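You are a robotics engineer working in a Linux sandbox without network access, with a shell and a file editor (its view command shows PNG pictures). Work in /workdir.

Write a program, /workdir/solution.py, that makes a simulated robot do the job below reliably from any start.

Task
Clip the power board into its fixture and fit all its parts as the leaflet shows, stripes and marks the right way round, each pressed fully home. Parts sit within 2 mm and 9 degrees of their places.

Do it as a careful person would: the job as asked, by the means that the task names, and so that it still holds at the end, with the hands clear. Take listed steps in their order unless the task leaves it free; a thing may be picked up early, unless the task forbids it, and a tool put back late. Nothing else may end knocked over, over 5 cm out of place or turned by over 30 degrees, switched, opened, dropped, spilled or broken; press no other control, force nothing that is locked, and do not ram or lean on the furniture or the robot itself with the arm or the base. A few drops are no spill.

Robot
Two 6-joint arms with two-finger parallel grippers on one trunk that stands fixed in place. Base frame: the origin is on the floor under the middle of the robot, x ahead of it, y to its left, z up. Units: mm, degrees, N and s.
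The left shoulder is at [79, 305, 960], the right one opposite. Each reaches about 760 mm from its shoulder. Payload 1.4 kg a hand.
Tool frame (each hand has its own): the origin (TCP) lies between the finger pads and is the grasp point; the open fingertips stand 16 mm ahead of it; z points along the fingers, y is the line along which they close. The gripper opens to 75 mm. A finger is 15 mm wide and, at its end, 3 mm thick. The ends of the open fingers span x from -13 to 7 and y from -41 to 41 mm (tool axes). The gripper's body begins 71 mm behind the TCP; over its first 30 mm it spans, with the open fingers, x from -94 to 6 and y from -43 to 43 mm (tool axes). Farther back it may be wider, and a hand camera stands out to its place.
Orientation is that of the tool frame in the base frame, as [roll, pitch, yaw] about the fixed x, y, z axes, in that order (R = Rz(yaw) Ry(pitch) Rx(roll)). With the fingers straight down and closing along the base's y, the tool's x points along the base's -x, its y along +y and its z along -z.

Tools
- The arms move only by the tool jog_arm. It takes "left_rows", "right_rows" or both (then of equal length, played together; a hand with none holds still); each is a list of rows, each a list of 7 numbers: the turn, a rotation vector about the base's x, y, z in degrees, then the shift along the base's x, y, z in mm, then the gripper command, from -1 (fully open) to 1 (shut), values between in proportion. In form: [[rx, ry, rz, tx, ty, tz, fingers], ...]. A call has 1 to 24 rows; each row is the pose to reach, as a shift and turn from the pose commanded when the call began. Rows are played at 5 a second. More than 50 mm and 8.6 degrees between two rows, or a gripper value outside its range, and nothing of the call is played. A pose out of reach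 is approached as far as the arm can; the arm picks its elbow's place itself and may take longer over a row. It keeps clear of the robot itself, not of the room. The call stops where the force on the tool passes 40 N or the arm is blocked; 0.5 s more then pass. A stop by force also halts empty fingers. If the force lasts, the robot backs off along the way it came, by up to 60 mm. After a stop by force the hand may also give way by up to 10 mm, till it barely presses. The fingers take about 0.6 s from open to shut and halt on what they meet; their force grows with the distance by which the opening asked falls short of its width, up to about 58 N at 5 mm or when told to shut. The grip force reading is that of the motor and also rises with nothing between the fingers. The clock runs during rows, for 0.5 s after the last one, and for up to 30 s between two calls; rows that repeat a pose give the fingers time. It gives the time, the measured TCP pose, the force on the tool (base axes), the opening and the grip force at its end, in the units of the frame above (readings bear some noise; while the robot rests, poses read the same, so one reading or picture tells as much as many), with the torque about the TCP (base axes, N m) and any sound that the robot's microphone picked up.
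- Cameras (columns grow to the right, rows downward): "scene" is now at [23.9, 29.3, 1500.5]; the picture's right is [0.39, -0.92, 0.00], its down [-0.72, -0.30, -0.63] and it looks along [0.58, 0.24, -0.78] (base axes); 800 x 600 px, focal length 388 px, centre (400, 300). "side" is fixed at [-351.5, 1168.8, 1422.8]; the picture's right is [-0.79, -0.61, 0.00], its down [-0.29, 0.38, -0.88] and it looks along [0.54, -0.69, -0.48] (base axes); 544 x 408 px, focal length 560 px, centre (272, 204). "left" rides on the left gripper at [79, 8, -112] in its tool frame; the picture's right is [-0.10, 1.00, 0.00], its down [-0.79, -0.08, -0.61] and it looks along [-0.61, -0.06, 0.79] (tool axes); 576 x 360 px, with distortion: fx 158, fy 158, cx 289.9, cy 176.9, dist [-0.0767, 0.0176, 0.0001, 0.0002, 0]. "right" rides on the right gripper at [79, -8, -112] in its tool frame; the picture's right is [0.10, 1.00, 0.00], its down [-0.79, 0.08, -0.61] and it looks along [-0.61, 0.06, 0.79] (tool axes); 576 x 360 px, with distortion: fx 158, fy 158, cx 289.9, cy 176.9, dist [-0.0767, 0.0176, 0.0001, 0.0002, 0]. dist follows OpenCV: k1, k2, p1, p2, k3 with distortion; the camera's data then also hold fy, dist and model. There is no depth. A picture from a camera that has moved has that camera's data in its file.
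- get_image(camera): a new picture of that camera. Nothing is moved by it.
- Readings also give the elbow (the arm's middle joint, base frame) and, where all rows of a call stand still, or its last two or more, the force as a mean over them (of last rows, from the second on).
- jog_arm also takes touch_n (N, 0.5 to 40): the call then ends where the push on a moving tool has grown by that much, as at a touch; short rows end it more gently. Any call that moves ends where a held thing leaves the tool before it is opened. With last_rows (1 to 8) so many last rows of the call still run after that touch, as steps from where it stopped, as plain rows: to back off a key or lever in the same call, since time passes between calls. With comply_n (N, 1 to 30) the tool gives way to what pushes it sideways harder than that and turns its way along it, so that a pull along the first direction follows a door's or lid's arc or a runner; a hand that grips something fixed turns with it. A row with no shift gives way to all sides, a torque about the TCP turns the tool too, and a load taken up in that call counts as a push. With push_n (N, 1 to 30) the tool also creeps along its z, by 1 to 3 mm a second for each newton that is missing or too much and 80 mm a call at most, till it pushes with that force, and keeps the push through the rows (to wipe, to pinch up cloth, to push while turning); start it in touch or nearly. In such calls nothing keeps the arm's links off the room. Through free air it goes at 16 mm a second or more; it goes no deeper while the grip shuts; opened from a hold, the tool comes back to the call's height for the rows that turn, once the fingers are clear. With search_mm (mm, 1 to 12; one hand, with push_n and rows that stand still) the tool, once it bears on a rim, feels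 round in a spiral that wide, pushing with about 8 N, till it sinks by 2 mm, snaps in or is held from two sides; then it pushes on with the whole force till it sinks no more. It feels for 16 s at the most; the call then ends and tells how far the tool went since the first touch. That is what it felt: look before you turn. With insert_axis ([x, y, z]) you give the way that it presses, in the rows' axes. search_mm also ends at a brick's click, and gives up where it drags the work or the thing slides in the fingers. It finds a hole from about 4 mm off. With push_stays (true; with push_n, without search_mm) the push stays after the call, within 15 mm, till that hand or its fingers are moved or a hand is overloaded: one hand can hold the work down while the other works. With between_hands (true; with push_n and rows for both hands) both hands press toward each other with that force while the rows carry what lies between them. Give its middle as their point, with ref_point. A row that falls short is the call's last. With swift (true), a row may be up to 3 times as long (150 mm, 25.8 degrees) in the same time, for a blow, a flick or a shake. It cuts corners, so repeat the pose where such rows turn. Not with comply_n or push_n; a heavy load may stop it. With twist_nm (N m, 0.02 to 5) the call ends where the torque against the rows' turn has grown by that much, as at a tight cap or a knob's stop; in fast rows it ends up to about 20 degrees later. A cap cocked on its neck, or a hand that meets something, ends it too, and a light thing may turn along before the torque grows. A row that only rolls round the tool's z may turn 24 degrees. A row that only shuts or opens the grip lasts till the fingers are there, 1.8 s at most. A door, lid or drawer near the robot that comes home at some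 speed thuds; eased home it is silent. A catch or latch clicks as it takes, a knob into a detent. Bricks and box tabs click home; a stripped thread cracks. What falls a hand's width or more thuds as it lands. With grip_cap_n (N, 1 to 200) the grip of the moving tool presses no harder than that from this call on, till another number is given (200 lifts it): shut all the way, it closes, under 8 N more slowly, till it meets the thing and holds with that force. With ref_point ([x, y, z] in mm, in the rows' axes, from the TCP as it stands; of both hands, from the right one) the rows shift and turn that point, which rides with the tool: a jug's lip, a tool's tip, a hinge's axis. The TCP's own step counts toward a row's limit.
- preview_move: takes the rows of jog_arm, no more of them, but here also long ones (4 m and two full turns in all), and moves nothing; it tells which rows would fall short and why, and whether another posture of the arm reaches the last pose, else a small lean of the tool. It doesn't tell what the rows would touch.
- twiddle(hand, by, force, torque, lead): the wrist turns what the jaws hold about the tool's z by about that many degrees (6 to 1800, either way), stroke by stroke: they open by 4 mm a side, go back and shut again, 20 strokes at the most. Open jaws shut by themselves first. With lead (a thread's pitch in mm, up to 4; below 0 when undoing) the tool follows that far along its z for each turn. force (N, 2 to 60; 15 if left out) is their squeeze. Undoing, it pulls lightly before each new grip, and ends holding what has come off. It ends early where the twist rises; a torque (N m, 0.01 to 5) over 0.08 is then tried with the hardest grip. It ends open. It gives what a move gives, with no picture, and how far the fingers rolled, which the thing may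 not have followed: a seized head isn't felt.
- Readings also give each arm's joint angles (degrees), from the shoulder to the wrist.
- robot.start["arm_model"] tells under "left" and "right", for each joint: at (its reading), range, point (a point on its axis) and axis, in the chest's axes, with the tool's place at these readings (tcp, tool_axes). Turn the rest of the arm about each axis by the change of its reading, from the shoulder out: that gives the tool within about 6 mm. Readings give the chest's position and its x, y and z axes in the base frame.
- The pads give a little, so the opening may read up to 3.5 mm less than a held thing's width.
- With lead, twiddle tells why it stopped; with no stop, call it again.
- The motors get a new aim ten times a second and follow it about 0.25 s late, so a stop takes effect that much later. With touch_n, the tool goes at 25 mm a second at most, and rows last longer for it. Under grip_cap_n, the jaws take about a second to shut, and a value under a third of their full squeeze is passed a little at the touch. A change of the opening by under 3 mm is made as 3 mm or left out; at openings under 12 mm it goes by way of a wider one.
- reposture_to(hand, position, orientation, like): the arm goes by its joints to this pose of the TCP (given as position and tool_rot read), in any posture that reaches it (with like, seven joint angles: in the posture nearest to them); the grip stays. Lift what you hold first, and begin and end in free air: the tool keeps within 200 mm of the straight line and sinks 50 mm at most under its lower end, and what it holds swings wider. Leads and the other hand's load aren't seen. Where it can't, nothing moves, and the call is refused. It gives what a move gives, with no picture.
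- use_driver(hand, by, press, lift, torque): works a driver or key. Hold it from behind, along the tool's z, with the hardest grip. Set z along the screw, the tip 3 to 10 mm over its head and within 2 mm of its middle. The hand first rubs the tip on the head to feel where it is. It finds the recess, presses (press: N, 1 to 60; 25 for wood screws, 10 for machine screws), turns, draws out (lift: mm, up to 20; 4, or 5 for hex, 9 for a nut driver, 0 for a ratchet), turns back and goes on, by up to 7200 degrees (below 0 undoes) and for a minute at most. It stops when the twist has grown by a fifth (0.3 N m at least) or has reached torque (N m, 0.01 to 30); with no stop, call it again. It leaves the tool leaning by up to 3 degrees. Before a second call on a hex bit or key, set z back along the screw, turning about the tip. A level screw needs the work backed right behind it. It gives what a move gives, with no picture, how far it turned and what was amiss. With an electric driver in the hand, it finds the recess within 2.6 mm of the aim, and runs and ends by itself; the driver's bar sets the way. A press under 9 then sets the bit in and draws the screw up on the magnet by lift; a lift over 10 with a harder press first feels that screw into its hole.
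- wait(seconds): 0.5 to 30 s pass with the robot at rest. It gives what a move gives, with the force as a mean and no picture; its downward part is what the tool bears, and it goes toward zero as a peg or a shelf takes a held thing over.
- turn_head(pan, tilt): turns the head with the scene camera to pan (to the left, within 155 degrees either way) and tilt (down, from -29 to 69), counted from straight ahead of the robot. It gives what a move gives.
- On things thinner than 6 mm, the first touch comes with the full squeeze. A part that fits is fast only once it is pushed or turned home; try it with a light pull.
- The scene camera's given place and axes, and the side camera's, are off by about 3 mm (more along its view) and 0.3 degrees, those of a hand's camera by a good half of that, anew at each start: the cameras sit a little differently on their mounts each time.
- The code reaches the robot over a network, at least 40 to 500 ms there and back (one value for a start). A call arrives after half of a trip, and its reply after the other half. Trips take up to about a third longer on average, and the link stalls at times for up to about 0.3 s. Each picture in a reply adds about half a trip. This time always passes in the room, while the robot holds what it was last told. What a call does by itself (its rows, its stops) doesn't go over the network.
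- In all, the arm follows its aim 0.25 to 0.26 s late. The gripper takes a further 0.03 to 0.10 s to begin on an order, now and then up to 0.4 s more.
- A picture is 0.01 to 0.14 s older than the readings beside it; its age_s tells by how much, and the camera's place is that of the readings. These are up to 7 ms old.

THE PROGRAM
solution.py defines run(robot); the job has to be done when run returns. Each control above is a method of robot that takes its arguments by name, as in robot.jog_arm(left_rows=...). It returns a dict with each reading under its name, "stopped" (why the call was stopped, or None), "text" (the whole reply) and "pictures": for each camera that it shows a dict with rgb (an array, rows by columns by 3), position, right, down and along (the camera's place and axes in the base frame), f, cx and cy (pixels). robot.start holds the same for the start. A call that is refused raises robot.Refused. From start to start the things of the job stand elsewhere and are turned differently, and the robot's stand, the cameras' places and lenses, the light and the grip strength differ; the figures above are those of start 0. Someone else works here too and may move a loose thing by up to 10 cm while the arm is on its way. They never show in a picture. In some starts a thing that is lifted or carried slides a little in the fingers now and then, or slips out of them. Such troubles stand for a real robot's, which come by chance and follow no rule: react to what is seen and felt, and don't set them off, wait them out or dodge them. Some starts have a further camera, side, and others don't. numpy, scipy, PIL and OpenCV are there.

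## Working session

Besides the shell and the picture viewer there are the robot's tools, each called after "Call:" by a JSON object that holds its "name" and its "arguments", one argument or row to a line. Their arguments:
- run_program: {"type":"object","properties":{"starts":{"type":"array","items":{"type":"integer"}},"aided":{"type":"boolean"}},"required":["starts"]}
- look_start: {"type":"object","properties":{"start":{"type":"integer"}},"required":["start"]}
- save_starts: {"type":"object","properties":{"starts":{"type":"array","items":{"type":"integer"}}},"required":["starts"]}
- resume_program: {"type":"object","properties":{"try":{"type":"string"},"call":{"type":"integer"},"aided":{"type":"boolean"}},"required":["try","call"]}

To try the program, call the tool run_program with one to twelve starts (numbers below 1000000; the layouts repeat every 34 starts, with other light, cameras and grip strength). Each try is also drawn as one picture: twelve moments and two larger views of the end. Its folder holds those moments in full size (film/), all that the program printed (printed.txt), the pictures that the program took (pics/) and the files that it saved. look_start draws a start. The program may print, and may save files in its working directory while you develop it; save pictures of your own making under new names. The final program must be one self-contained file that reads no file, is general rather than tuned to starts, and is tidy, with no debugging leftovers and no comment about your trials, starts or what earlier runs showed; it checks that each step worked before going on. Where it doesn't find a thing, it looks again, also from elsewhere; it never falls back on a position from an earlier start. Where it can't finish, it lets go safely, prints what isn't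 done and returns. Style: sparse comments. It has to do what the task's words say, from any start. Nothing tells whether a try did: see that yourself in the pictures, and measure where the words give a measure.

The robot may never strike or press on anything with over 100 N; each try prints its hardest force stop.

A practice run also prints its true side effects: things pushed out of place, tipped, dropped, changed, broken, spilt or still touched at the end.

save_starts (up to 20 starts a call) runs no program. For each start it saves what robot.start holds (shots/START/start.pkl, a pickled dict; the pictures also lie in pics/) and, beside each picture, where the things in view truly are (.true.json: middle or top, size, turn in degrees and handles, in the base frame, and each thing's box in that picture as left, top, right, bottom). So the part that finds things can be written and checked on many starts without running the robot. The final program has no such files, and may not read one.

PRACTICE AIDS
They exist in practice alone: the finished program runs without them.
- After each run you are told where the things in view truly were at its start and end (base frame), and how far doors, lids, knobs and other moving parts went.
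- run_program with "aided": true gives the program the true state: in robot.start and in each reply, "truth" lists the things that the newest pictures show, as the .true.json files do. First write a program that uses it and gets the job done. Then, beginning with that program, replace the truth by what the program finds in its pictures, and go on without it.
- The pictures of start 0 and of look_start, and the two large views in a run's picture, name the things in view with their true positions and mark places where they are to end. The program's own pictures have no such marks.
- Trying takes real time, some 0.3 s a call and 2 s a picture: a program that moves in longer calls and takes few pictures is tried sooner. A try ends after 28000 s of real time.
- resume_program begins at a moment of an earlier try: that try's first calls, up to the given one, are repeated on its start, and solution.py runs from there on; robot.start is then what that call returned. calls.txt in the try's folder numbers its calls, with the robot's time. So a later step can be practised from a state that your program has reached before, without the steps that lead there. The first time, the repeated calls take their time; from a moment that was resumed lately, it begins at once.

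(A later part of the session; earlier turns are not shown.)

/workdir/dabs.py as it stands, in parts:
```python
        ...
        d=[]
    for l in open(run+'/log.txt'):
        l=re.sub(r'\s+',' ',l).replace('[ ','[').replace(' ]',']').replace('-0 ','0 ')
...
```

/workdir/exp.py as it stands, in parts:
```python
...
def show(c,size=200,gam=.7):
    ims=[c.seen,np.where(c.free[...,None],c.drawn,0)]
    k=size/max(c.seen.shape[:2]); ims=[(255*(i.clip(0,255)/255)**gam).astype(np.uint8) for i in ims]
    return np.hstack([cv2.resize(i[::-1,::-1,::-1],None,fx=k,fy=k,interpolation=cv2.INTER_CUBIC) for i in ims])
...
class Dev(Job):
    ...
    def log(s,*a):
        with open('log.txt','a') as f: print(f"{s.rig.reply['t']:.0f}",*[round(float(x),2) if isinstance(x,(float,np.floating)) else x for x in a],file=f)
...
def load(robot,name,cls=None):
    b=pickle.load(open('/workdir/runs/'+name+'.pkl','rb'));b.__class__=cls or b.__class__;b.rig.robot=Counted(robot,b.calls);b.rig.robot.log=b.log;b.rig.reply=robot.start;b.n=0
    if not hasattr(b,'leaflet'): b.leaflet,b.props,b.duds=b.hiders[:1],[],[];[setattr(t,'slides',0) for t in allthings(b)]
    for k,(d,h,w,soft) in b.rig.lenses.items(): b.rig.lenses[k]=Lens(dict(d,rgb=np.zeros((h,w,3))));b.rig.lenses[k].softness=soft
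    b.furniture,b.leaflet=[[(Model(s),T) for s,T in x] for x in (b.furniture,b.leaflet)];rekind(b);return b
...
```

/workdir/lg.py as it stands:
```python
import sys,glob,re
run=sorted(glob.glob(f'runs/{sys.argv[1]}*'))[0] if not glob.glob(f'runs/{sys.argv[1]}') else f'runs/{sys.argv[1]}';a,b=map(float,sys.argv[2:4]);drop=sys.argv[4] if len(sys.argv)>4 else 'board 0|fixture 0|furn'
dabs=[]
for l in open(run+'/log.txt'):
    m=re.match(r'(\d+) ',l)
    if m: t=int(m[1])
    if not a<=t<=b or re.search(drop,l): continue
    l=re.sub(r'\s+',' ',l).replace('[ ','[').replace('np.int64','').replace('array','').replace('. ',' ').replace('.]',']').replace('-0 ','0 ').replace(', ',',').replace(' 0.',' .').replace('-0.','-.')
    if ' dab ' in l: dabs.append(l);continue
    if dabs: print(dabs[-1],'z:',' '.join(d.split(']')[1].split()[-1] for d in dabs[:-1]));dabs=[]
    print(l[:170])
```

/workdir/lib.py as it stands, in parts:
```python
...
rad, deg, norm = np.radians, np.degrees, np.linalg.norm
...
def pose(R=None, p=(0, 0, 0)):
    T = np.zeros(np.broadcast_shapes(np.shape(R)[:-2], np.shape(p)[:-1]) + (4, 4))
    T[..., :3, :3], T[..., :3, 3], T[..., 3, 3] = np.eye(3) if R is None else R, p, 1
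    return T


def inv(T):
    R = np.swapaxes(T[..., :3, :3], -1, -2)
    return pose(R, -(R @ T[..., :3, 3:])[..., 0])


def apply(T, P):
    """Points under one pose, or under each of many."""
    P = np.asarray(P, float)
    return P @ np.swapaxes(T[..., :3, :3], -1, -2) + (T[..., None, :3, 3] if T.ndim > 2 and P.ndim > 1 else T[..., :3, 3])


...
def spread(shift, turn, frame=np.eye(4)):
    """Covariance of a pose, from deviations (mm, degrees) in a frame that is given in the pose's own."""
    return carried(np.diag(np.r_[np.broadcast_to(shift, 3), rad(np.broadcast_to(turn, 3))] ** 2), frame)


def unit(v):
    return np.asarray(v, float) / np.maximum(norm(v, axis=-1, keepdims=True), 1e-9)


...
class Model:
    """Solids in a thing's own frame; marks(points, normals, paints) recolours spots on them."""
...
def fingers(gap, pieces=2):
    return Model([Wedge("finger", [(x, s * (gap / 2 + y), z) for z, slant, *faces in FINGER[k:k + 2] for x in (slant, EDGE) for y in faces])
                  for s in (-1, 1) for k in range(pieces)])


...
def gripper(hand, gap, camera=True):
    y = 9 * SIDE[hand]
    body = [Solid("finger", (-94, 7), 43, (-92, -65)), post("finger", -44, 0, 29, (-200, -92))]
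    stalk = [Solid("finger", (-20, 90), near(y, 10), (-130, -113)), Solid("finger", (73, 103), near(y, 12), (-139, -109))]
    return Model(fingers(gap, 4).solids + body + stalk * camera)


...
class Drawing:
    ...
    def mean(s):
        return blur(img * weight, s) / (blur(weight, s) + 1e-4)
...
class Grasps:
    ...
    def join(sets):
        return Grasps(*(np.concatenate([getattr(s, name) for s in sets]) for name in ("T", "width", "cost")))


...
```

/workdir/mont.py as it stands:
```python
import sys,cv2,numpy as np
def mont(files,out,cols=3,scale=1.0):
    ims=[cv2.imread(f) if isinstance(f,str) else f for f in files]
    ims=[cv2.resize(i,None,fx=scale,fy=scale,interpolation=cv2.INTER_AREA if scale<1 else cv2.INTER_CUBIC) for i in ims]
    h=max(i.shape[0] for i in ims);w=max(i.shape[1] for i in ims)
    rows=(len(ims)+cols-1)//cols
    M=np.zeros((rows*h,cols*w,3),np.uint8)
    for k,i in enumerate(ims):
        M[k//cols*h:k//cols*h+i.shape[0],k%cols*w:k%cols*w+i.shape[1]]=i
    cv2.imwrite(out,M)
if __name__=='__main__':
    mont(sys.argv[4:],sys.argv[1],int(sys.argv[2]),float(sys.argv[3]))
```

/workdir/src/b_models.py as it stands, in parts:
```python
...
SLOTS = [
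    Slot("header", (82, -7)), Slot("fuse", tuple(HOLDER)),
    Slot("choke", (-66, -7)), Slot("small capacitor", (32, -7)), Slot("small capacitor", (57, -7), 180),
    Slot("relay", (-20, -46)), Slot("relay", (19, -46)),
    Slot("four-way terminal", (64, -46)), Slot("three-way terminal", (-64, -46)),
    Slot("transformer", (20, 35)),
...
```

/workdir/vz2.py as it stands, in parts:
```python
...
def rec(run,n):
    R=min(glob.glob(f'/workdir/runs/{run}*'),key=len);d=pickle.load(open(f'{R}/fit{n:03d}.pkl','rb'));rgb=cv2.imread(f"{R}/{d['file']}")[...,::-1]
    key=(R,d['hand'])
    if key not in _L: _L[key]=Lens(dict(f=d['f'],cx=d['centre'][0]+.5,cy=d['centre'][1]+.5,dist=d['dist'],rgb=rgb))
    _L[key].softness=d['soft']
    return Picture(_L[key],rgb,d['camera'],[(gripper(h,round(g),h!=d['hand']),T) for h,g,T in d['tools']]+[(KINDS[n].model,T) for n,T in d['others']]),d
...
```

```bash
cd /workdir && cat > t95.py <<'E'
from exp import *
import glob,re
out=[]
for run in sorted(glob.glob('runs/04[0-9]*')+glob.glob('runs/05*')):
    if not os.path.exists(run+'/log.txt'): continue
    d=[];n=0
    for l in open(run+'/log.txt'):
        l=re.sub(r'\s+',' ',l).replace('[ ','[').replace(' ]',']')
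        if m:=re.search(r'see (\d+) . board',l): n=int(m[1])
        elif m:=re.search(r'dab (\d+) \[(.*?)\] \[(.*?)\] (\S+)',l):
            v=[float(x) for x in m[3].split()]
            if len(v)==4: d.append((n,v,float(m[4])))
        elif (m:=re.search(r'see \d+ . (\D+) ',l)) and not d: name=m[1]
        elif 'TROUBLE' in l or 'sits' in l or '==' in l:
            if len(d)>1 and name not in('fuse','fixture') and (m:=re.search(r'sits True (\d+)',l)) and d[-1][2]-d[-1][1][3]>1.5:
                r=pickle.load(open(f'{run}/fit{d[-1][0]:03d}.pkl','rb'));seat=r['T']@SLOTS[int(m[1])].seat
                e=apply(inv(seat),r['camera'][:3,3]);h=unit(e[:2]);tan=norm(e[:2])/e[2];p=np.array(d[-1][1][:2])
                tool=dict((a,T) for a,g,T in r['tools'])[r['hand']]
                out.append((p@h,p@(-h[1],h[0]),d[-1][2]-5,tan,d[-1][1][3]))
                print(run[5:8],run[14:],name[:5],r['hand'][0],len(d),np.array(out[-1]),'pred',round((d[-1][2]-5)*tan,1),end='\n' if len(out)%2==0 else ' | ')
            d=[]
o=np.array(out);x=o[:,2]*o[:,3]
print('\n',len(o),o.mean(0).round(2).tolist(),o.std(0).round(2).tolist(),np.polyfit(x,o[:,0],1).round(2).tolist(),np.corrcoef(x,o[:,0])[0,1],np.std(o[:,0]-x))
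E
python t95.py | sed 's/  */ /g'; grep -n "^STIFFNESS\|^GIVE\|^FRICTION\|^BACKLASH" src/*.py; grep -n "^def capacitor" -A14 src/b_models.py
```

```text
042 12 heade l 5 [1.6 0.7 0.9 2.5 0.5] pred 2.2 | 042 12 large l 2 [ 0.7 -0.7 -0.1 0.1 2.4] pred -0.0
042 12 large r 13 [-0.1 -0.9 -0.3 1.6 1.5] pred -0.5 | 042 2 small l 4 [-1. -0.2 0.5 1.7 0.1] pred 0.8
042 2 small l 3 [ 0.1 0.1 0.3 1.2 -0.1] pred 0.4 | 042 2 four- r 2 [ 1. -0.7 1.7 0.9 2.4] pred 1.4
042 2 three r 2 [ 0. 0.3 -0.1 2.8 0.4] pred -0.2 | 042 2 trans r 4 [-0.2 0.5 1.1 1.8 0.6] pred 2.1
046 138 heade l 12 [-2.6 0.6 -0.4 3.9 -1. ] pred -1.6 | 046 138 small l 11 [-1. -0.4 -1.4 1.1 -2.2] pred -1.5
046 138 relay r 3 [-0.8 -0.4 -0.1 2.6 -0.4] pred -0.2 | 046 138 relay r 4 [-0.9 -0.2 -1.2 0.9 -1.8] pred -1.0
046 138 four- r 5 [ 1.6 -0.8 2.2 0.8 3. ] pred 1.8 | 046 138 three r 3 [-0.5 0. -0.2 2.7 0.3] pred -0.5
046 138 trans r 3 [-0.5 0.7 0.7 1.5 0.2] pred 1.0 | 046 138 regul r 2 [ 0.7 1.7 -1.5 2. -0.9] pred -3.1
046 138 large l 2 [-1.8 -0.1 -1.8 1.5 -1.4] pred -2.8 | 046 138 large l 5 [ 0.6 -0.1 0.9 0.7 3.8] pred 0.6
046 140 choke l 5 [-0.8 0.2 0.5 2.3 -0. ] pred 1.1 | 046 140 small r 6 [1.8 0.2 0.7 1.5 0.6] pred 1.1
046 140 small r 3 [-0.5 -0.6 0.8 1.4 -0. ] pred 1.0 | 046 140 relay r 2 [-0.3 0.4 -0.4 1.2 -0.9] pred -0.4
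046 140 relay r 2 [ 1.6 -0. -0.8 0.9 -1.2] pred -0.7 | 046 140 relay l 5 [0.6 0.2 0.3 0.7 1.9] pred 0.2
046 140 four- r 2 [-0.3 -1.5 1.4 1.6 1.4] pred 2.3 | 046 140 trans r 3 [-0.6 0.1 0. 1.2 -0.4] pred 0.0
046 141 heade l 2 [0.8 0.1 0.8 3.6 0.6] pred 3.1 | 046 141 choke r 2 [-0.7 -0.7 -0.5 3. -0.9] pred -1.6
046 141 small l 2 [0.9 0.5 1.5 1.3 1.3] pred 2.0 | 046 141 small l 3 [0.8 0.6 1.6 1.4 1.1] pred 2.3
046 142 choke r 7 [ 1.5 -0.2 -0.4 2.6 -0.9] pred -1.0 | 048 136 heade l 2 [ 0.7 0.6 0.3 2.2 -0.1] pred 0.6
048 136 choke l 3 [ 0.6 0.3 0.1 0.6 -0.5] pred 0.0 | 048 136 small l 3 [-0.5 0.5 -0.1 1. -0.8] pred -0.1
048 136 small l 3 [-0.6 0.2 -0.4 1. -0.9] pred -0.4 | 048 136 relay l 2 [-0.8 0.1 -0.7 0.3 -1.3] pred -0.2
048 136 relay l 6 [-1.1 0.4 -1.9 0.6 -2.4] pred -1.1 | 048 136 four- l 2 [-0.9 0.3 -0.1 1.8 0.2] pred -0.1
048 136 three l 2 [-0.3 0.3 0.2 0.6 0.7] pred 0.1 | 048 139 heade l 3 [-0.4 0.4 0.6 3.4 0.1] pred 1.9
048 139 choke l 2 [-0.2 0.4 0.4 0.5 -0.1] pred 0.2 | 048 139 small r 3 [ 0.3 -0.6 0.8 1.1 0.3] pred 0.9
048 139 relay l 2 [-0.1 0.2 0. 1.2 -0.4] pred 0.0 | 048 139 relay l 4 [ 0.4 0.5 -0.2 0.5 -0.7] pred -0.1
048 139 four- l 7 [0.2 0.4 0. 1.4 0.4] pred 0.0 | 048 139 three r 2 [-0.1 0.2 -0.4 2. -0.6] pred -0.9
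048 139 trans l 4 [-0.2 -0.4 0.9 2.3 0. ] pred 2.2 | 048 145 heade l 7 [ 1.9 0.9 -0.1 4.5 -0.2] pred -0.4
048 145 choke l 6 [1.6 0.8 1.7 0.4 1.1] pred 0.6 | 048 145 small l 14 [ 1.1 0.1 0.5 1.9 -0.2] pred 0.9
048 145 small l 5 [ 0.2 -0.1 0.4 1.8 -0.2] pred 0.8 | 048 145 relay l 3 [-0.7 0.7 0.1 2.1 -0.2] pred 0.2
048 145 four- l 2 [0.2 0.4 0.4 1.7 0.7] pred 0.6 | 048 145 large r 2 [ 0.7 0.5 -0. 1.8 3.1] pred -0.0
048 146 heade l 2 [ 0.2 0.9 0.1 3.8 -0.3] pred 0.2 | 048 146 choke l 2 [0.7 0.5 0.8 1.8 0.2] pred 1.3
048 146 small l 2 [ 0.6 -0. 0.5 2.3 -0.1] pred 1.1 | 048 146 small l 2 [-0.2 0.8 1.2 2.6 0.8] pred 3.1
048 146 relay r 10 [-1.9 -0.1 -0.2 3.1 -0.7] pred -0.6 | 048 146 relay r 2 [-0.4 -0.4 -0.9 1.2 -1.4] pred -1.1
048 146 four- r 3 [ 1.3 -0.8 1.3 1. 2. ] pred 1.4 | 048 146 three r 2 [-1. 0.1 -0.2 2. 0.4] pred -0.5
048 146 trans r 3 [-1.1 0.7 0.9 4.9 1.5] pred 4.5 | 048 146 regul r 7 [-1.1 0.3 0.8 1.2 1.1] pred 1.0

 64 [0.01, 0.14, 0.21, 1.75, 0.18] [0.95, 0.53, 0.83, 1.02, 1.22] [0.2, -0.07] 0.2766412696276036 1.4070835735583336
src/a_geometry.py:120:GIVE = rad([0, 0.06, 0.03, 0.4, 0.3, 0.3])
src/a_geometry.py:121:BACKLASH = rad([0.19, 0.06, 0.02, 0.02, 0.05, 0.07])
src/a_geometry.py:122:FRICTION = rad([0.23, 0.84, 0.41, 0.32, 0.41, 0.34])
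src/a_geometry.py:123:STIFFNESS = np.array([80.0, 80, 80, 10, 10, 10])
113:def capacitor(paint, r, height, pitch):
114-    def marks(P, N, paints):
115-        lid = (N[:, 2] > 0.9) & (np.hypot(P[:, 0], P[:, 1]) < r - 1.2)
116-        mark(paints, lid, "lid")
117-        mark(paints, lid & (P[:, 0] < -0.45 * r), "white")
118-        mark(paints, (P[:, 0] < -0.87 * r) & (np.abs(N[:, 2]) < 0.5) & (P[:, 2] < height - 0.6), "white")
119-    return Model([post(paint, 0, 0, r, (0.4, height))] + pins([(-pitch / 2, 0), (pitch / 2, 0)]), marks)
120-
121-
122-def terminal(paint, ways):
123-    xs = 10.0 * (np.arange(ways) - (ways - 1) / 2)
124-
125-    def marks(P, N, paints):
126-        off = np.abs(P[:, :1] - xs).min(1)
127-        mark(paints, (N[:, 2] > 0.9) & (np.hypot(off, P[:, 1] - 2.2) < 1.1), "black")
```

```bash
cd /workdir && python lg.py 048_start145 455 800 'board 0|fixture 0|furn|shift|weigh|press 0' | cut -c1-125
```

```text
456 see 81 l header .94 139 .93 |T 0 1 -1 y-2 t-4 
456 see 82 l header .83 113 .92 |T 0 1 -1 y-2 t-4 
493 dab 7 [-1.2 -.8 -.1] [-1.9 -.9 -.1 -.2] 4.91  z: 5.1 4.9 4.8 4.9 4.8 4.8
498 see 91 l header .95 308 .98 |T 1 -1 -1 y0 t0 
498 sits True 0 [-.2 -.2 -.1 .3 -.3 .1] 52 
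498 == 9 fit the fuse call 240 cpu 141 MB 237 
502 see 92 r fuse .78 224 .88 [-1 1 0 -2 2 3] |T 0 -3 0 y-180 t34 
502 plan fuse 1.98 right ((38),([0 ,-8.7,12.9,-102.4,102.4,40 ])) 
506 see 93 r fuse .84 145 .94 [0 0 0 0 0 0] |T 0 -3 0 y-180 t35 
507 see 94 r fuse .8 123 .93 [0 0 0 0 0 0] |T -1 -3 0 y-180 t35 
510 seize right True 36.8 38 [0.4 0 0 0 -.1 -.1] 
527 see 97 l fuse .76 1 .33 [0 0 2 34 1 0] |T 0 -2 1 y-179 t-1 
527 see 98 r fuse .33 -10 .33 [0 0 0 0 0 0] |T 0 -2 1 y-179 t-1 
527 see 99 r fuse .24 -14 .47 [0 0 0 0 0 0] |T 0 -2 1 y-179 t-1 
527 see 100 r fuse .25 -10 .38 [0 0 0 0 0 0] |T 0 -2 1 y-179 t-1 
534 see 103 l fuse .86 35 .76 [0 0 -5 15 -1 0] |T 0 -1 -1 y180 t2 
534 see 104 r fuse .78 41 .3 [0 0 0 5 0 0] |T 0 -1 -1 y-180 t3 
534 see 105 r fuse .73 61 .23 [0 0 0 5 0 0] |T 0 -1 -1 y-180 t3 
546 see 107 l fuse .66 65 .84 [-1 -1 3 -15 1 1] |T 2 0 -3 y-179 t3 
546 see 108 r fuse .91 66 .54 [0 0 -1 2 0 0] |T 2 1 -3 y-179 t4 
546 see 109 r fuse .55 0 .71 [0 0 -1 2 0 0] |T 2 1 -3 y-179 t4 
558 see 112 l fuse .56 -13 .45 [0 0 0 0 0 0] |T -2 0 -4 y-179 t2 
558 see 113 l fuse .92 89 .85 [0 3 3 -4 0 -1] |T 0 0 0 y-180 t0 
558 see 114 r fuse .41 -15 .51 [0 0 0 0 0 0] |T 0 0 0 y-180 t0 
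558 see 115 r fuse .58 -58 .09 [0 0 0 0 0 0] |T 0 0 0 y-180 t0 
558 see 116 r fuse .61 -2 .9 [0 0 0 0 0 0] |T 0 0 0 y-180 t0 
558 gauged [0.4 -2.7 19.1 -123.6 124.4 7.9] moved [-.2 4 -1.7 36 -.6 .2] 
558 plan fuse .27 inf None 
566 see 118 r fuse .83 102 .86 |T 2 -1 -1 y-180 t1 
566 see 119 r fuse .76 66 .84 |T 2 -1 -1 y-180 t1 
573 dab 1 [0 0 0] [-.1 1.1 -.1 -1.5] -1.49  z: 
576 see 122 r fuse .91 246 .96 [0 0 0 -2 0 1] |T 0 0 -1 y-179 t-27 
576 dab 99 [0.1 -.1 -.2] [0.1 -.1 -.2] True  z: 
582 press 8 [-3 -1.2 10.5] 
583 press 17 [0.7 2.5 10.8] 
585 press 23 [1.1 1 16.4] 
586 press 27 [3.3 3 18.5] 
587 press 31 [2.7 2.8 24.3] 
588 press 35 [3.3 3.4 26.1] 
593 see 124 r fuse .88 163 .93 |T -1 0 -3 y-180 t-68 
593 sits False 1 [0.2 -.4 2.6 -2 .5 .2] 40 
593 see 125 r header .97 250 .93 |T 0 -1 -1 y0 t0 
593 sits True 0 [-.2 -.2 -.2 .4 .2 .5] 72 
598 see 127 r fuse .77 263 .92 |T -1 0 -3 y-180 t-68 
598 sits False 1 [0.4 .1 3.2 5.8 2.3 .2] 40 
600 see 129 r fuse .76 252 .91 |T -1 0 -3 y-180 t-68 
600 sits False 1 [0.5 .1 3 6.9 1.3 .3] 40 
613 see 131 l fuse .82 488 .93 |T -1 0 -3 y-180 t-68 
613 sits False 1 [-.9 1.3 4.4 8.4 .2 -.3] 40 
615 see 133 l fuse .83 472 .93 |T -1 0 -3 y-180 t-68 
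615 sits False 1 [-.5 1 4 9.3 .6 -.3] 40 
615 TROUBLE the fuse doesn't sit right @fill.fit_part.insert 
616 see 134 l fuse .86 481 .93 [1 0 2 20 2 -2] |T -1 -1 -2 y178 t-48 
620 see 135 l fuse .88 367 .95 [-1 0 1 -1 1 3] |T -1 0 -1 y-179 t-49 
620 plan fuse 1.61 left ((38),([0 ,-.2,14.7,124.6,-124.6,5.7])) 
624 see 136 l fuse .9 233 .95 [0 0 0 0 0 0] |T -1 0 -1 y-179 t-49 
626 see 137 l fuse .88 206 .94 [0 0 0 -1 0 0] |T -1 0 -1 y-178 t-50 
628 !! ['stopped in row 1 (left hand): the force on the tool passed its limit at 40 N (the readings are from after the stop);
629 seize left True 36.8 38 [-.2 0 0 0 -.1 -.1] 
639 see 139 r fuse .63 121 .83 [0 1 -2 10 0 0] |T 0 -2 0 y-179 t-33 
639 see 140 l fuse .68 55 .9 [-1 -3 0 2 0 0] |T -2 -1 -2 y-179 t-32 
639 see 141 l fuse .71 61 .93 [-1 -3 0 2 0 0] |T -2 -1 -2 y-179 t-32 
652 see 143 r fuse .92 118 .92 [1 2 0 1 0 0] |T 0 -1 -3 y-179 t-16 
652 see 144 l fuse .86 71 .82 [0 0 0 1 0 0] |T 0 -1 -3 y-179 t-16 
652 see 145 l fuse .74 61 .95 [0 0 0 1 0 0] |T 0 -1 -3 y-179 t-16 
652 gauged [0.1 7.5 17.2 116.9 -116.3 19.5] moved [0 -2.7 -2.7 14.1 -.4 -.3] 
652 plan fuse .2 inf None 
658 see 147 l fuse .84 170 .98 |T -2 -1 -3 y-180 t-37 
658 see 148 l fuse .8 116 .96 |T -2 -1 -3 y-180 t-37 
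664 see 150 r fuse .89 82 .82 [1 4 0 -17 0 0] |T 0 -2 1 y-179 t-8 
664 see 151 l fuse .77 45 .85 [1 -1 0 2 0 0] |T -1 -2 1 y-178 t-8 
664 see 152 l fuse .64 20 .85 [1 -1 0 2 0 0] |T -1 -2 1 y-178 t-8 
679 see 154 r fuse .85 169 .9 [2 2 2 0 0 0] |T 0 0 -2 y-179 t-27 
679 see 155 l fuse .94 86 .56 [0 0 0 0 0 0] |T 0 0 -2 y-179 t-27 
679 see 156 l fuse .55 -5 .88 [0 0 0 0 0 0] |T 0 0 -2 y-179 t-27 
679 gauged [0.1 3.3 19.6 125.2 -124.4 4.9] moved [0 -.7 -.9 -14.7 .1 -.1] 
679 plan fuse .17 inf None 
689 see 158 l fuse .8 136 .93 |T -2 -1 -5 y180 t-51 
689 see 159 l fuse .75 98 .9 |T -2 -1 -5 y180 t-51 
712 dab 4 [-.1 .5 .1] [-.3 .4 -.2 -.6] -.31  z: -3 -.3 -.8
715 see 165 l fuse .89 209 .98 [-1 0 0 -3 0 0] |T 0 -1 -1 y180 t-92 
715 dab 99 [-1.1 .1 .5] [-1.1 .1 .5] True  z: 
722 press 8 [-1.3 -.3 7.8] 
723 press 17 [0.5 -.7 15.9] 
724 press 23 [-.7 -1 20.3] 
726 press 27 [-1.4 0 28.1] 
727 press 31 [0.3 -.7 25.6] 
728 press 35 [0.5 -.9 28.1] 
733 see 167 l fuse .92 203 .96 |T 0 -1 -4 y-180 t-102 
733 sits False 1 [-.3 -.6 4.1 -8 4.6 -.9] 40 
733 see 168 l header .97 267 .95 |T -1 0 -1 y-1 t0 
733 sits True 0 [-.4 -.1 .7 0 1 0 ] 85 
737 see 170 l fuse .81 320 .89 |T 0 -1 -4 y-180 t-102 
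737 sits False 1 [-2 1.5 4.4 -14.1 7.4 .9] 40 
739 see 172 l fuse .7 207 .77 |T 0 -1 -4 y-180 t-102 
739 sits False 1 [-3.5 3 5.7 -14.5 5.8 -.2] 40 
752 see 174 r fuse .82 320 .92 |T 0 -1 -4 y-180 t-102 
752 sits False 1 [0.4 .3 4.3 3.4 7.7 -.2] 40 
754 see 176 r fuse .81 309 .92 |T 0 -1 -4 y-180 t-102 
754 sits False 1 [0.5 .2 4.9 4.6 7.7 -.1] 40 
754 TROUBLE the fuse doesn't sit right @fill.fit_part.insert 
768 see 177 l fuse .72 345 .88 [0 0 1 -39 5 3] |T 0 -1 -3 y-179 t-62 
772 see 178 l fuse .85 371 .97 [-1 0 1 -2 1 0] |T 0 -1 -2 y-179 t-60 
782 press 8 [-1.3 1.9 8 ] 
784 press 17 [1.4 -1.4 16.5] 
785 press 23 [-1.1 -.1 23.9] 
786 press 27 [0.9 -2.3 27.9] 
787 press 31 [-.7 .1 27.1] 
788 press 35 [1.1 -1 31.1] 
793 == 10 fit the choke call 432 cpu 164 MB 237 
797 see 180 l choke .91 610 .85 [0 0 0 0 0 -1] |T 0 3 2 y-1 t2 
797 plan choke .57 left ((15),([-1.9,0 ,27.7,0 ,-164.8,0 ])) 
```

```bash
cd /workdir && cat > t96.py <<'E'
import glob,re,os,sys
for run in sorted(glob.glob('runs/04[0-9]*')+glob.glob('runs/05*')):
    if not os.path.exists(run+'/log.txt') or run[5:8]<sys.argv[1]: continue
    o=[];p=None;snap=False
    for l in open(run+'/log.txt'):
        l=re.sub(r'\s+',' ',l).replace('[ ','[').replace(' ]',']')
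        if 'snap' in l: snap=True
        elif m:=re.search(r'press (\d+) \[(.*?)\]',l):
            if m[1]!='0': p=f'{m[1]}/{float(m[2].split()[2]):.0f}'
            else:
                if snap or p and p[:2]>'20' and p[1]!='/': o.append(f'{name[:4]} {p}'+('' if snap else ' NO'))
                p=None;snap=False
        elif (m:=re.search(r'see \d+ . (\D+) ',l)) and 'board' not in l: name=m[1]
    if o: print(run[5:8],run[14:],'; '.join(o))
E
python t96.py 040; cat fits.py | head -20; grep -n "^def board_model" -B22 -A22 src/b_models.py | grep -n -i "holder\|hx\|hy" | head; grep -n "^def fuse" -A8 src/b_models.py
```

```text
040 0 head 36/34 NO; fuse 36/34; chok 36/35 NO; smal 36/31 NO; smal 36/32 NO; smal 26/7 NO; smal 31/8 NO; rela 36/34 NO; rela 36/35 NO; rela 36/35 NO; rela 36/35 NO; four 36/35; thre 36/34; tran 36/34 NO; tran 36/31 NO; regu 26/6
040 17 head 34/2 NO; head 36/35 NO; fuse 36/34; chok 36/34 NO; smal 36/1 NO; smal 34/37 NO; smal 36/34 NO; smal 36/34 NO; smal 36/6 NO; smal 34/36 NO; rela 36/35 NO; rela 36/31 NO; rela 36/37 NO; rela 36/37 NO; four 36/35; thre 36/34; tran 34/35 NO; tran 36/33 NO; regu 34/1; larg 36/35 NO; larg 36/34 NO
040 22 head 34/3 NO; head 36/32 NO; fuse 36/33; chok 36/34 NO; smal 36/6 NO; smal 34/36 NO; smal 36/31 NO; smal 36/32 NO; rela 36/34 NO; rela 36/32 NO; rela 34/3 NO; rela 31/36 NO; four 36/34; thre 34/36; tran 36/35 NO; tran 36/31 NO; regu 34/1 NO; regu 31/0 NO; regu 36/34 NO; regu 36/31 NO; regu 36/33
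040 24 head 34/36 NO; smal 36/34 NO; smal 36/4 NO; smal 31/2 NO; smal 31/1 NO
040 25 head 31/1 NO; fuse 36/36; chok 36/37 NO; smal 36/34 NO; smal 36/34 NO; smal 31/-0 NO; smal 31/1 NO; rela 36/35 NO; rela 36/36 NO; rela 36/36 NO; rela 34/36 NO; four 36/33; thre 34/37; tran 31/2 NO; tran 31/-0 NO; regu 34/5
040 3 head 34/2 NO; head 36/33 NO; fuse 36/33; chok 36/36 NO; smal 36/35 NO; smal 36/32 NO; smal 36/36 NO; smal 36/31 NO; rela 36/36 NO; rela 36/33 NO; rela 34/2 NO; rela 31/35 NO; four 36/34; thre 36/2; regu 36/1
041 10 larg 27/28 NO; larg 16/19; larg 27/26 NO; larg 27/28 NO; larg 31/27 NO; larg 27/30 NO; larg 31/34 NO
041 17 larg 22/19; larg 31/26 NO; larg 31/27 NO; larg 31/25 NO; larg 31/26 NO; larg 31/26 NO; larg 31/28 NO; larg 31/27 NO; larg 31/27 NO; larg 27/21
041 7 larg 16/16; larg 31/28 NO; larg 31/30 NO; larg 31/28 NO; larg 31/27 NO; larg 31/28 NO; larg 16/17
041 9 larg 22/19; larg 27/26 NO; larg 27/30 NO; larg 22/26 NO; larg 27/34 NO; larg 27/32 NO; larg 22/24
042 12 larg 23/19; larg 17/18
042 2 fuse 17/16; four 23/19; thre 23/22
046 138 four 17/16; thre 27/25; regu 17/14; larg None; larg 23/22
046 140 fuse 23/21; fuse 17/8; four 17/16; thre 17/17; regu 35/29 NO; regu 35/32 NO; regu 23/23
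046 141 fuse 17/14
046 142 fuse 23/21
048 136 fuse 23/21; four 23/23; thre 23/24
048 139 fuse 17/15; four 17/17; thre None
048 145 fuse 35/26 NO; fuse 35/28 NO; fuse 35/31 NO; four 17/19; thre 17/16; regu 31/23 NO; regu 31/24 NO; regu 27/20; larg 27/21; larg 35/33 NO; larg 35/30 NO; larg 35/24 NO
048 146 fuse 17/14; four 23/19; thre 17/20; regu 17/16
import sys,cv2,glob,numpy as np
from mont import mont
run=glob.glob(f'runs/{sys.argv[1]}*')[0];ns=[]
for a in sys.argv[3:]:
    p=list(map(int,a.split(':')));ns+=list(range(*p)) if len(p)>1 else p
ims=[]
for n in ns:
    i=cv2.imread(f'{run}/fit{n:03d}.jpg')
    if i is not None: cv2.putText(i,str(n),(2,14),0,.5,(0,255,255),1);ims.append(i)
mont(ims,'v/a.png',int(sys.argv[2]),.8)
24:242-    x, y = HOLDER
25:243-    holder = [Solid("black", near(x, 22), near(y, 8), (0, 8))]
26:244-    holder += [Solid("black", near(x + s * 21, 1), near(y, 4.2), (8, 14.5)) for s in (-1, 1)]
27:245-    holder += [Solid("brass", near(x + s * 14.4, 3.5), near(y + t * 6.3, 0.9), (8, 19.5)) for s in (-1, 1) for t in (-1, 1)]
28:246-    return Model([Solid("resist", 100, 65, (-1.6, 0))] + holder, ink=silkscreen())
37:255-        screw = np.hypot(np.abs(np.abs(x) - 80) - 40, np.abs(y) - 86) < 1.6
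179:def fuse():
180-    def marks(P, N, paints):
181-        mark(paints, np.abs(P[:, 0]) > 9.7, "alloy")
182-        mark(paints, np.abs(P[:, 0]) > 11.5, "chrome")
183-    return Model([Solid("white", 19, 5, 5, 0)], marks)
184-
185-
186-INK_STEP = 0.25
187-HOLDER = np.array([-16.0, -7.0])
```

```bash
cd /workdir && rm -f v/*; python fits.py 048_start145 3 122 124 127 131 135 137 165 167 174; grep -n "finger_gap" runs/048_start145/printed.txt | head -2; python - <<'E'
import pickle
for n in (122,124,165,167):
    r=pickle.load(open(f'/workdir/runs/048_start145/fit{n}.pkl','rb'));print([(h,g,T[:3,2].round(2)) for h,g,T in r['tools'] if h==r['hand']])
E
```

```text
[('right', 43.8, array([ 0.59,  0.06, -0.8 ]))]
[('right', 44.5, array([ 0.56,  0.03, -0.83]))]
[('left', 43.8, array([ 0.17,  0.02, -0.99]))]
[('left', 44.5, array([ 0.19,  0.01, -0.98]))]
```

View /workdir/v/a.png

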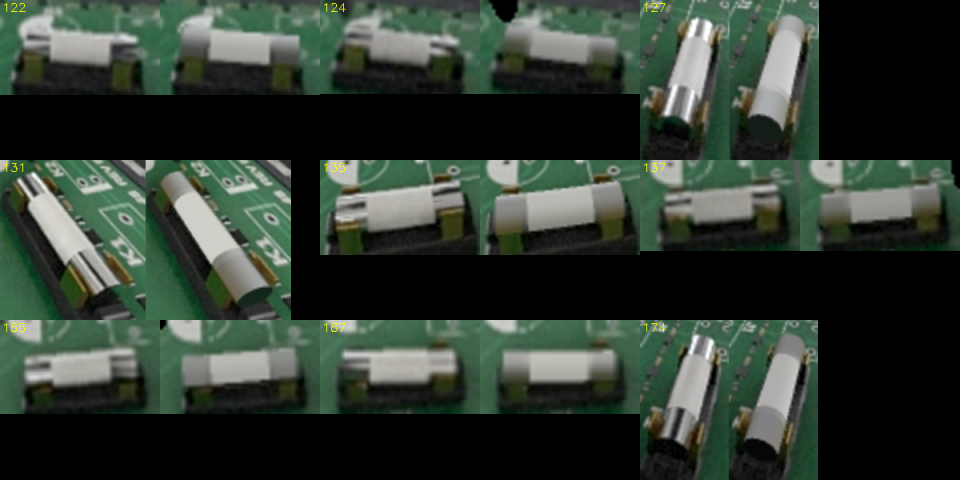

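```bash
cd /workdir && grep "header" runs/048_start145/log.txt | awk '$1>740' | cut -c1-70; python lg.py 048_start145 1550 1940 'board 0|fixture 0|furn|shift|weigh|press 0|press [128]|sits True|choke|fuse|relay|small|way|header' | cut -c1-125
```

```text
1011   see 236 l header 0.94 164 0.97 |T 0 -1 -1 y-1 t0
1223   see 297 l header 0.85 59 0.93 |T 0 -1 -1 y-1 t0
1477   see 377 r header 0.42 8 0.41 |T 0 0 -1 y-1 t0
1494   see 392 r header 0.94 600 0.95 |T 0 0 -1 y-1 t0
1550 see 409 r transform .91 1529 .94 |T 0 0 0 y0 t0 
1550 == 18 fit the regulator call 956 cpu 249 MB 341 
1553 see 410 r regulator .85 2321 .7 [-2 -1 -1 0 1 0] |T 3 -8 0 y-179 t-1 
1556 see 411 r regulator .69 382 .84 [2 1 1 0 -2 1] |T 1 -9 0 y179 t0 
1559 see 412 r regulator .86 2376 .68 [-2 0 -1 0 1 0] |T 3 -8 0 y-179 t0 
1559 plan regulator 1.82 right ((34),([0 ,8.8,4.9,54.8,-54.8,77.4])) 
1566 see 413 r regulator .93 883 .95 [2 0 1 0 -1 0] |T 1 -8 0 y-180 t0 
1568 see 414 r regulator .93 1135 .95 [0 0 0 0 0 0] |T 2 -9 0 y-180 t0 
1571 seize right True 33.3 34 [-.4 0 0 0 .3 .1] 
1578 see 416 l regulator .75 379 .92 [0 -2 -2 0 -4 6] |T 0 0 -2 y-6 t4 
1578 see 417 r regulator .81 721 .69 [2 1 1 1 3 1] |T 1 0 1 y-1 t2 
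1578 see 418 r regulator .89 898 .78 [2 1 1 1 3 1] |T 1 0 1 y-1 t2 
1595 see 419 l regulator .6 78 .77 [-1 1 -1 1 0 -2] |T 0 -2 1 y3 t0 
1595 see 420 r regulator .93 946 .92 [0 0 0 0 0 0] |T 0 -2 1 y3 t0 
1595 see 421 r regulator .93 953 .92 [0 0 0 0 0 0] |T 0 -2 1 y3 t0 
1595 gauged [0 7.7 33.9 87.6 79.5 -63.7] moved [-1.1 1.2 38.2 9.3 179.1 -1.3] 
1595 plan regulator inf 2.75 None 
1608 see 422 r regulator .91 962 .89 |T 0 -1 1 y5 t0 
1608 see 423 r regulator .9 953 .88 |T 0 -1 1 y5 t0 
1608 see 425 l regulator .71 75 .94 [-1 0 -1 0 0 -1] |T 1 -1 1 y4 t0 
1609 see 427 l regulator .74 111 .89 [0 0 0 0 0 0] |T 2 0 1 y4 t0 
1611 see 429 l regulator .75 115 .72 [-1 0 0 0 0 0] |T 2 0 1 y4 t0 
1615 seize left True 22.4 23 [1.2 -2 .7 -.4 .2 -.8] 
1634 see 432 r regulator .82 1033 .94 [1 0 -2 0 1 0] |T 0 0 -2 y0 t0 
1634 see 433 l regulator .72 172 .84 [0 1 0 0 0 -1] |T 1 0 -1 y0 t0 
1634 see 434 l regulator .65 160 .81 [0 1 0 0 0 -1] |T 1 0 -1 y0 t0 
1634 gauged [-10 -1.1 18.5 -119.3 -.8 -134.4] moved [0 1 -2.3 .2 .6 -.6] 
1634 plan regulator inf 1.64 None 
1643 see 435 l regulator .59 127 .6 |T 2 0 0 y0 t0 
1643 see 436 l regulator .5 74 .58 |T 2 0 0 y0 t0 
1643 see 438 r regulator .82 176 .89 [0 0 -1 0 0 0] |T 1 1 0 y0 t0 
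1644 see 440 r regulator .72 148 .87 [0 0 0 1 0 0] |T 2 1 0 y0 t-1 
1646 see 442 r regulator .77 188 .91 [0 0 0 0 0 0] |T 2 1 0 y0 t-1 
1649 seize right True 33.0 34 [0 .1 0 0 .1 -.1] 
1661 see 445 l regulator .53 237 .9 [0 -2 0 -2 0 -1] |T 1 0 0 y-3 t0 
1661 see 446 r regulator .81 381 .92 [0 1 0 1 0 0] |T 1 0 0 y-2 t0 
1661 see 447 r regulator .8 392 .93 [0 1 0 1 0 0] |T 1 0 0 y-2 t0 
1661 gauged [-.1 -7 40.6 -105.2 103.4 37.6] moved [0 -1.2 -.3 -1.3 .4 -.9] 
1661 plan regulator .21 inf None 
1666 see 449 r regulator .7 182 .85 |T 0 -2 -3 y-2 t0 
1666 see 450 r regulator .66 145 .84 |T 0 -2 -3 y-2 t0 
1679 dab 2 [0.6 1 .1] [-2.2 1.6 0 .6] 1.5  z: 1.5
1684 press 31 [2.2 2.7 22.8] [64 33.8 -3.5] 
1684 !! ['stopped in row 3 (right hand): the arm was blocked; the commanded pose is now the measured one'] 
1695 TROUBLE the right hand doesn't get to where it should @insert.push_home.dab [5 29 121 37 -38 39] [39 45 88 9 20 31] 
1696 plan regulator .21 inf None 
1700 see 455 r regulator .72 162 .83 |T 0 -3 -3 y-2 t0 
1700 see 456 r regulator .68 116 .82 |T 0 -3 -3 y-2 t0 
1711 dab 2 [0.7 .5 -.1] [-2.4 2.5 0 -1.6] 1.43  z: 1.4
1717 press 31 [2.7 2 24.2] [66.5 35.4 -4.7] 
1717 !! ['stopped in row 3 (right hand): the arm was blocked; the commanded pose is now the measured one'] 
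1727 TROUBLE the right hand doesn't get to where it should @insert.push_home.dab [5 29 121 37 -38 39] [39 46 88 9 21 32] 
1740 see 460 r regulator .64 92 .74 [14 8 1 -17 -7 12] |T -1 2 5 y-1 t-47 
1747 see 461 r regulator .27 -329 .35 [0 0 0 0 0 0] |T -1 2 5 y-1 t-47 
1747 see 462 r regulator .34 -150 .12 [0 0 0 0 0 0] |T -1 2 5 y-1 t-47 
1747 ident 463 [362.2 -56.5] 
1757 see 464 r regulator .26 -235 -.15 [0 0 0 0 0 0] |T -1 2 5 y-1 t-47 
1757 see 465 r regulator .25 -257 -.15 [0 0 0 0 0 0] |T -1 2 5 y-1 t-47 
1757 ident 466 [362.2 -56.5] 
1757 TROUBLE the regulator is not where it was @set_aside.put_down.check 
1787 ident 468 [366 -61.7] regulato 812 M0.15 m0.61 p0.93 | 
1807 belongs 
1807 ident 470 [525.6 164.9] 
1819 belongs 
1819 ident 471 [525.6 164.9] 
1844 belongs 
1844 ident 474 [363 121.9] 
1853 ident 475 [363 121.9] 
1871 ident 478 [374.6 -70.5] regulato 415 M0.13 m0.89 p0.82 | 
1879 see 479 r regulator .72 610 .79 [-1 1 -1 1 1 0] |T -1 -1 -2 y-1 t-1 
1879 plan regulator .71 right ((34),([0 ,-11.8,35.5,-103.1,103.1,39.1])) 
1884 see 480 r regulator .81 475 .96 [0 0 0 0 0 0] |T -1 -1 -2 y0 t-2 
1885 see 481 r regulator .81 522 .97 [0 0 0 0 0 0] |T -1 -1 -2 y0 t-2 
1888 seize right True 33.0 34 [-.5 0 0 0 .1 0 ] 
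1898 see 484 l regulator .81 903 .75 [0 -1 2 -3 0 0] |T 1 1 -1 y-1 t0 
1898 see 485 r regulator .86 321 .95 [0 0 0 0 0 0] |T 1 1 0 y0 t1 
1898 see 486 r regulator .86 374 .95 [0 0 0 0 0 0] |T 1 1 0 y0 t1 
1898 gauged [0.1 -11.9 33.5 -101.6 101.3 41.6] moved [0.2 -1.2 1.7 -2.5 -.3 -.3] 
1898 plan regulator .55 inf None 
1903 see 488 r regulator .75 232 .89 |T 1 -2 -3 y-1 t0 
1903 see 489 r regulator .68 179 .87 |T 1 -2 -3 y-1 t0 
1924 dab 4 [2.8 .7 -.1] [0.1 1.2 0 -.5] 3.8  z: 3.8 3.3 3.5
1927 !! ['heard: snap'] 
1935 see 496 r regulator .73 144 .64 |T 0 0 0 y0 t0 
1935 sits False 10 [2.3 -1 -1.8 -2 0 .2] 40 
1938 see 498 r regulator .69 878 .27 |T 0 0 0 y0 t0 
1938 == 19 fit the large capacitor call 1174 cpu 354 MB 443 
```

```bash
cd /workdir && cat vz2.py | head -30; grep -n "^def fit(" -A48 src/c_vision.py
```

```text
from exp import *
from mont import mont
import glob
_L={}
def rec(run,n):
    R=min(glob.glob(f'/workdir/runs/{run}*'),key=len);d=pickle.load(open(f'{R}/fit{n:03d}.pkl','rb'));rgb=cv2.imread(f"{R}/{d['file']}")[...,::-1]
    key=(R,d['hand'])
    if key not in _L: _L[key]=Lens(dict(f=d['f'],cx=d['centre'][0]+.5,cy=d['centre'][1]+.5,dist=d['dist'],rgb=rgb))
    _L[key].softness=d['soft']
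    return Picture(_L[key],rgb,d['camera'],[(gripper(h,round(g),h!=d['hand']),T) for h,g,T in d['tools']]+[(KINDS[n].model,T) for n,T in d['others']]),d
def crop(P,c,r=45,size=240,gam=.65):
    u,v=P.project(np.array(c,float));u=int(u);v=int(v)
    i=np.pad(P.rgb,((r,r),(r,r),(0,0)))[v:v+2*r,u:u+2*r]
    return cv2.resize((255*(i[::-1,::-1,::-1]/255)**gam).astype(np.uint8),(size,size),interpolation=cv2.INTER_CUBIC)
class Dummy:
    start={'t':0};Refused=Exception
def offline(name,cls=None):
    b=load(Dummy(),name,cls);b.log=print;return b
def multi(model,T,Ps,cov=None,n=3):
    for it in range(n):
        c=spread(4,8,pose(None,model.middle)) if cov is None or it else cov
        for P in Ps:
            e=fit(P,model,T,c+spread(.5,.3),(1.5,.8,0,0) if not it else (.7,0,0))
            if e.match>.3: T,c=e.T,e.cov
    return T
def shows(model,T,Ps,size=200,cov=None):
    es=[fit(P,model,T,cov if cov is not None else spread(1,1),(0,0)) for P in Ps];print([round(float(e.match),2) for e in es])
    return [show(e.last,size) for e in es if e.last]
288:def fit(picture, model, T, cov, scales=(1.5, 0.7, 0, 0), start=None):
289-    """The pose of a model that best explains a picture, given a pose T that is known with covariance cov."""
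290-    information, prior = np.linalg.inv(cov), inv(picture.camera) @ T
291-    result = Estimate(T if start is None else start, cov)
292-    for scale in scales:
293-        comparison = Comparison(picture, model, result.T, scale, 1 if scale > 1 else 2)
294-        if comparison.count < 12:
295-            return Estimate(T, cov)
296-        found, H = comparison.refine(prior, information)
297-        result = Estimate(picture.camera @ found, np.linalg.inv(H + information))
298-    return Estimate(result.T, result.cov, *comparison.verdict(), comparison)
299-
300-
301-def squash(img):
302-    return img / np.sqrt((img * img).sum(2, keepdims=True) + 150)
303-
304-
305-def shades(rgb):
306-    """Two channels of hue, which light and shadow leave alone, and a weak one of brightness."""
307-    r, g, b = np.moveaxis(np.asarray(rgb, np.float32), -1, 0)
308-    total = np.maximum(r + g + b, 0) + 45
309-    return np.stack([230 * (r - g) / total, 135 * (r + g - 2 * b) / total, 32 * np.log(total)], -1)
310-
311-
312-def correlate(img, template):
313-    return cv2.matchTemplate(img, template.astype(np.float32), cv2.TM_CCORR)
314-
315-
316-class Search:
317-    """Tries many poses of a thing around one place in a picture."""
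318-
319-    def __init__(self, picture, place, size, reach, normal=UP):
320-        self.picture, self.lens, self.normal = picture, picture.lens, normal
321-        centre = apply(inv(picture.camera), place)
322-        self.box = u0, v0, u1, v1 = self.lens.window(pose(None, centre), Solid("black", *[size + reach] * 2, min(size / 3, 15)), 6)
323-        self.usable = min(u1 - u0, v1 - v0) > 16
324-        if not self.usable:
325-            return
326-        per_mm = self.lens.f / centre[2]
327-        self.scale = np.clip(min(0.05 * size, 4) * per_mm, 0.4, 4)
328-        self.reach = int(reach * per_mm) + 1
329-        self.seen = seen = picture.rgb[v0:v1, u0:u1].astype(np.float32)
330-        free = ~grow(nearest(picture, self.box) < centre[2] + size / 2, 1)
331-        self.ground = np.median(seen[free] if free.any() else seen.reshape(-1, 3), 0)
332-        self.light = np.clip(self.ground.sum() / 280, 0.6, 1.2)
333-        free = free.astype(np.float32)[..., None]
334-        self.wide = 2.2 + 2 * self.scale
335-        self.pad = int(size * per_mm)
336-        self.target = np.pad(squash(band(shades(seen), free, self.scale, self.wide)) * free, [[self.pad], [self.pad], [0]])
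```

```bash
cd /workdir && cat > t97.py <<'E'
from vz2 import *
import re
cases=[]
for run in sorted(glob.glob('runs/04[68]*')):
    d=[];hv=None
    for l in open(run+'/log.txt'):
        l=re.sub(r'\s+',' ',l).replace('[ ','[').replace(' ]',']')
        if (m:=re.search(r'see (\d+) (.) (\D+) ',l)) and m[3] not in('board','fixture'): d.append((int(m[1]),m[2],m[3]))
        elif 'gauged' in l:
            own=d[-1];h=[x for x in d[-6:] if x[1]!=own[1]];hv=h and (h[-1][0],own[0],own[2]);zs=[]
        elif (m:=re.search(r'dab ([12]) \[(.*?)\] \[(.*?)\] (\S+)',l)) and hv and hv[2]!='fuse':
            if m[1]=='2': cases.append((run[5:],*hv,d[-1][0],float(m[4])));hv=None
ims=[];out=[]
for run,nh,no,name,ni,level in cases:
    P,r=rec(run,nh);O,o=rec(run,no);I,i=rec(run,ni)
    h,g,tool=next(t for t in r['tools'] if t[0]==r['held']);model=KINDS[r['name']].model
    me=[(gripper(a,round(b),False),T) for a,b,T in r['tools'] if a==r['hand']]
    part=fit(P,model,r['T'],spread(2,2,pose(None,model.middle)),(.7,0,0))
    body=Model(gripper(h,round(g)).solids[8:])
    F=fit(replace(P,others=me+[(model,part.T),(body,tool)]),fingers(round(g)),tool,spread(2.5,.7),(1.5,.7,0,0))
    toolo=next(t[2] for t in o['tools'] if t[0]==h);inhand=inv(toolo)@o['T']
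    c=apply(inhand,model.middle);s=unit(c-apply(inv(toolo),O.camera[:3,3]))
    hs=unit(c-apply(inv(F.T),P.camera[:3,3]));dv=apply(inv(F.T)@part.T,model.middle)-c
    sp=s-hs*(s@hs);delta=dv@sp/(sp@sp)
    tooli=next(t[2] for t in i['tools'] if t[0]==h);sz=(tooli[:3,:3]@s)[2]
    out.append((delta,-delta*sz,level-5,F.match,F.gain,norm(sp)));print(run[1:3]+run[9:],nh,name[:4],np.array(out[-1]),end='\n' if len(out)%3==0 else ' | ')
    if F.last: ims.append(show(F.last,130))
o=np.array(out);m=o[:,3]>.5
print('\n',m.sum(),len(m),o[m].mean(0),o[m].std(0),np.corrcoef(o[m,1],o[m,2])[0,1],np.polyfit(o[m,1],o[m,2],1))
mont(ims[::3],'v/a.png',5,1)
E
python t97.py | sed 's/  */ /g' | tail -9
```

```text
48145 276 rela [ -2.3 -0.4 0.1 0.5 131.7 1. ] | 48145 306 rela [ 0.4 0.1 0.1 0.8 1191. 0.9] | 48145 336 four [ 0.5 0.2 0.4 0.7 190.1 0.9]
48145 363 thre [ -1.3 -0.7 0. 0.6 266.3 1. ] | 48145 397 tran [ -2. -0.2 0.1 0.9 902.8 0.9] | 48145 445 regu [ -1.4 -0.5 -3.5 0.2 -294.8 1. ]
48145 484 regu [ -1.1 -0.3 -1.2 0.7 282.6 1. ] | 48145 527 larg [ -1.3 -0.4 -0. 0.3 120.3 1. ] | 48145 574 larg [ -5.6 -4.1 -0.4 0.5 321. 0.9]
48146 89 head [ 0.3 0.1 0.1 0.6 714.2 0.9] | 48146 124 chok [ 0.9 0.4 0.8 0.4 197.9 1. ] | 48146 151 smal [0.3 0.1 0.5 0.3 4.6 1. ]
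48146 181 smal [ -1.2 -0.4 -0.8 0.6 120.5 0.9] | 48146 205 smal [ -1.6 -0.5 -0.3 0.5 236.2 1. ] | 48146 264 smal [ 1.9 0.5 1.2 0.4 85.6 0.9]
48146 282 rela [ -1.9 -0.4 -0.2 0.4 102.1 1. ] | 48146 308 rela [ 4. 2.3 -0.9 0.3 192.6 1. ] | 48146 354 four [ 1.5 1. 1.3 0.3 58.9 1. ]
48146 385 thre [ 0.6 0.2 -0.2 0.4 -96.9 0.9] | 48146 404 tran [ -3. -0.3 0.9 0.2 -125.2 1. ] | 48146 456 regu [ 0.3 0.1 -0.1 0.4 142.9 1. ]
48146 502 regu [ -0.2 -0.1 0.9 0.5 502.7 1. ] | 48146 566 larg [ -1.5 -0.6 -0.5 0.8 400.5 1. ] | 
 46 86 [ -0.1 -0.1 0.1 0.7 442.9 1. ] [ 1.8 1. 1. 0.1 347.3 0. ] 0.32942350671892606 [0.3 0.1]
```

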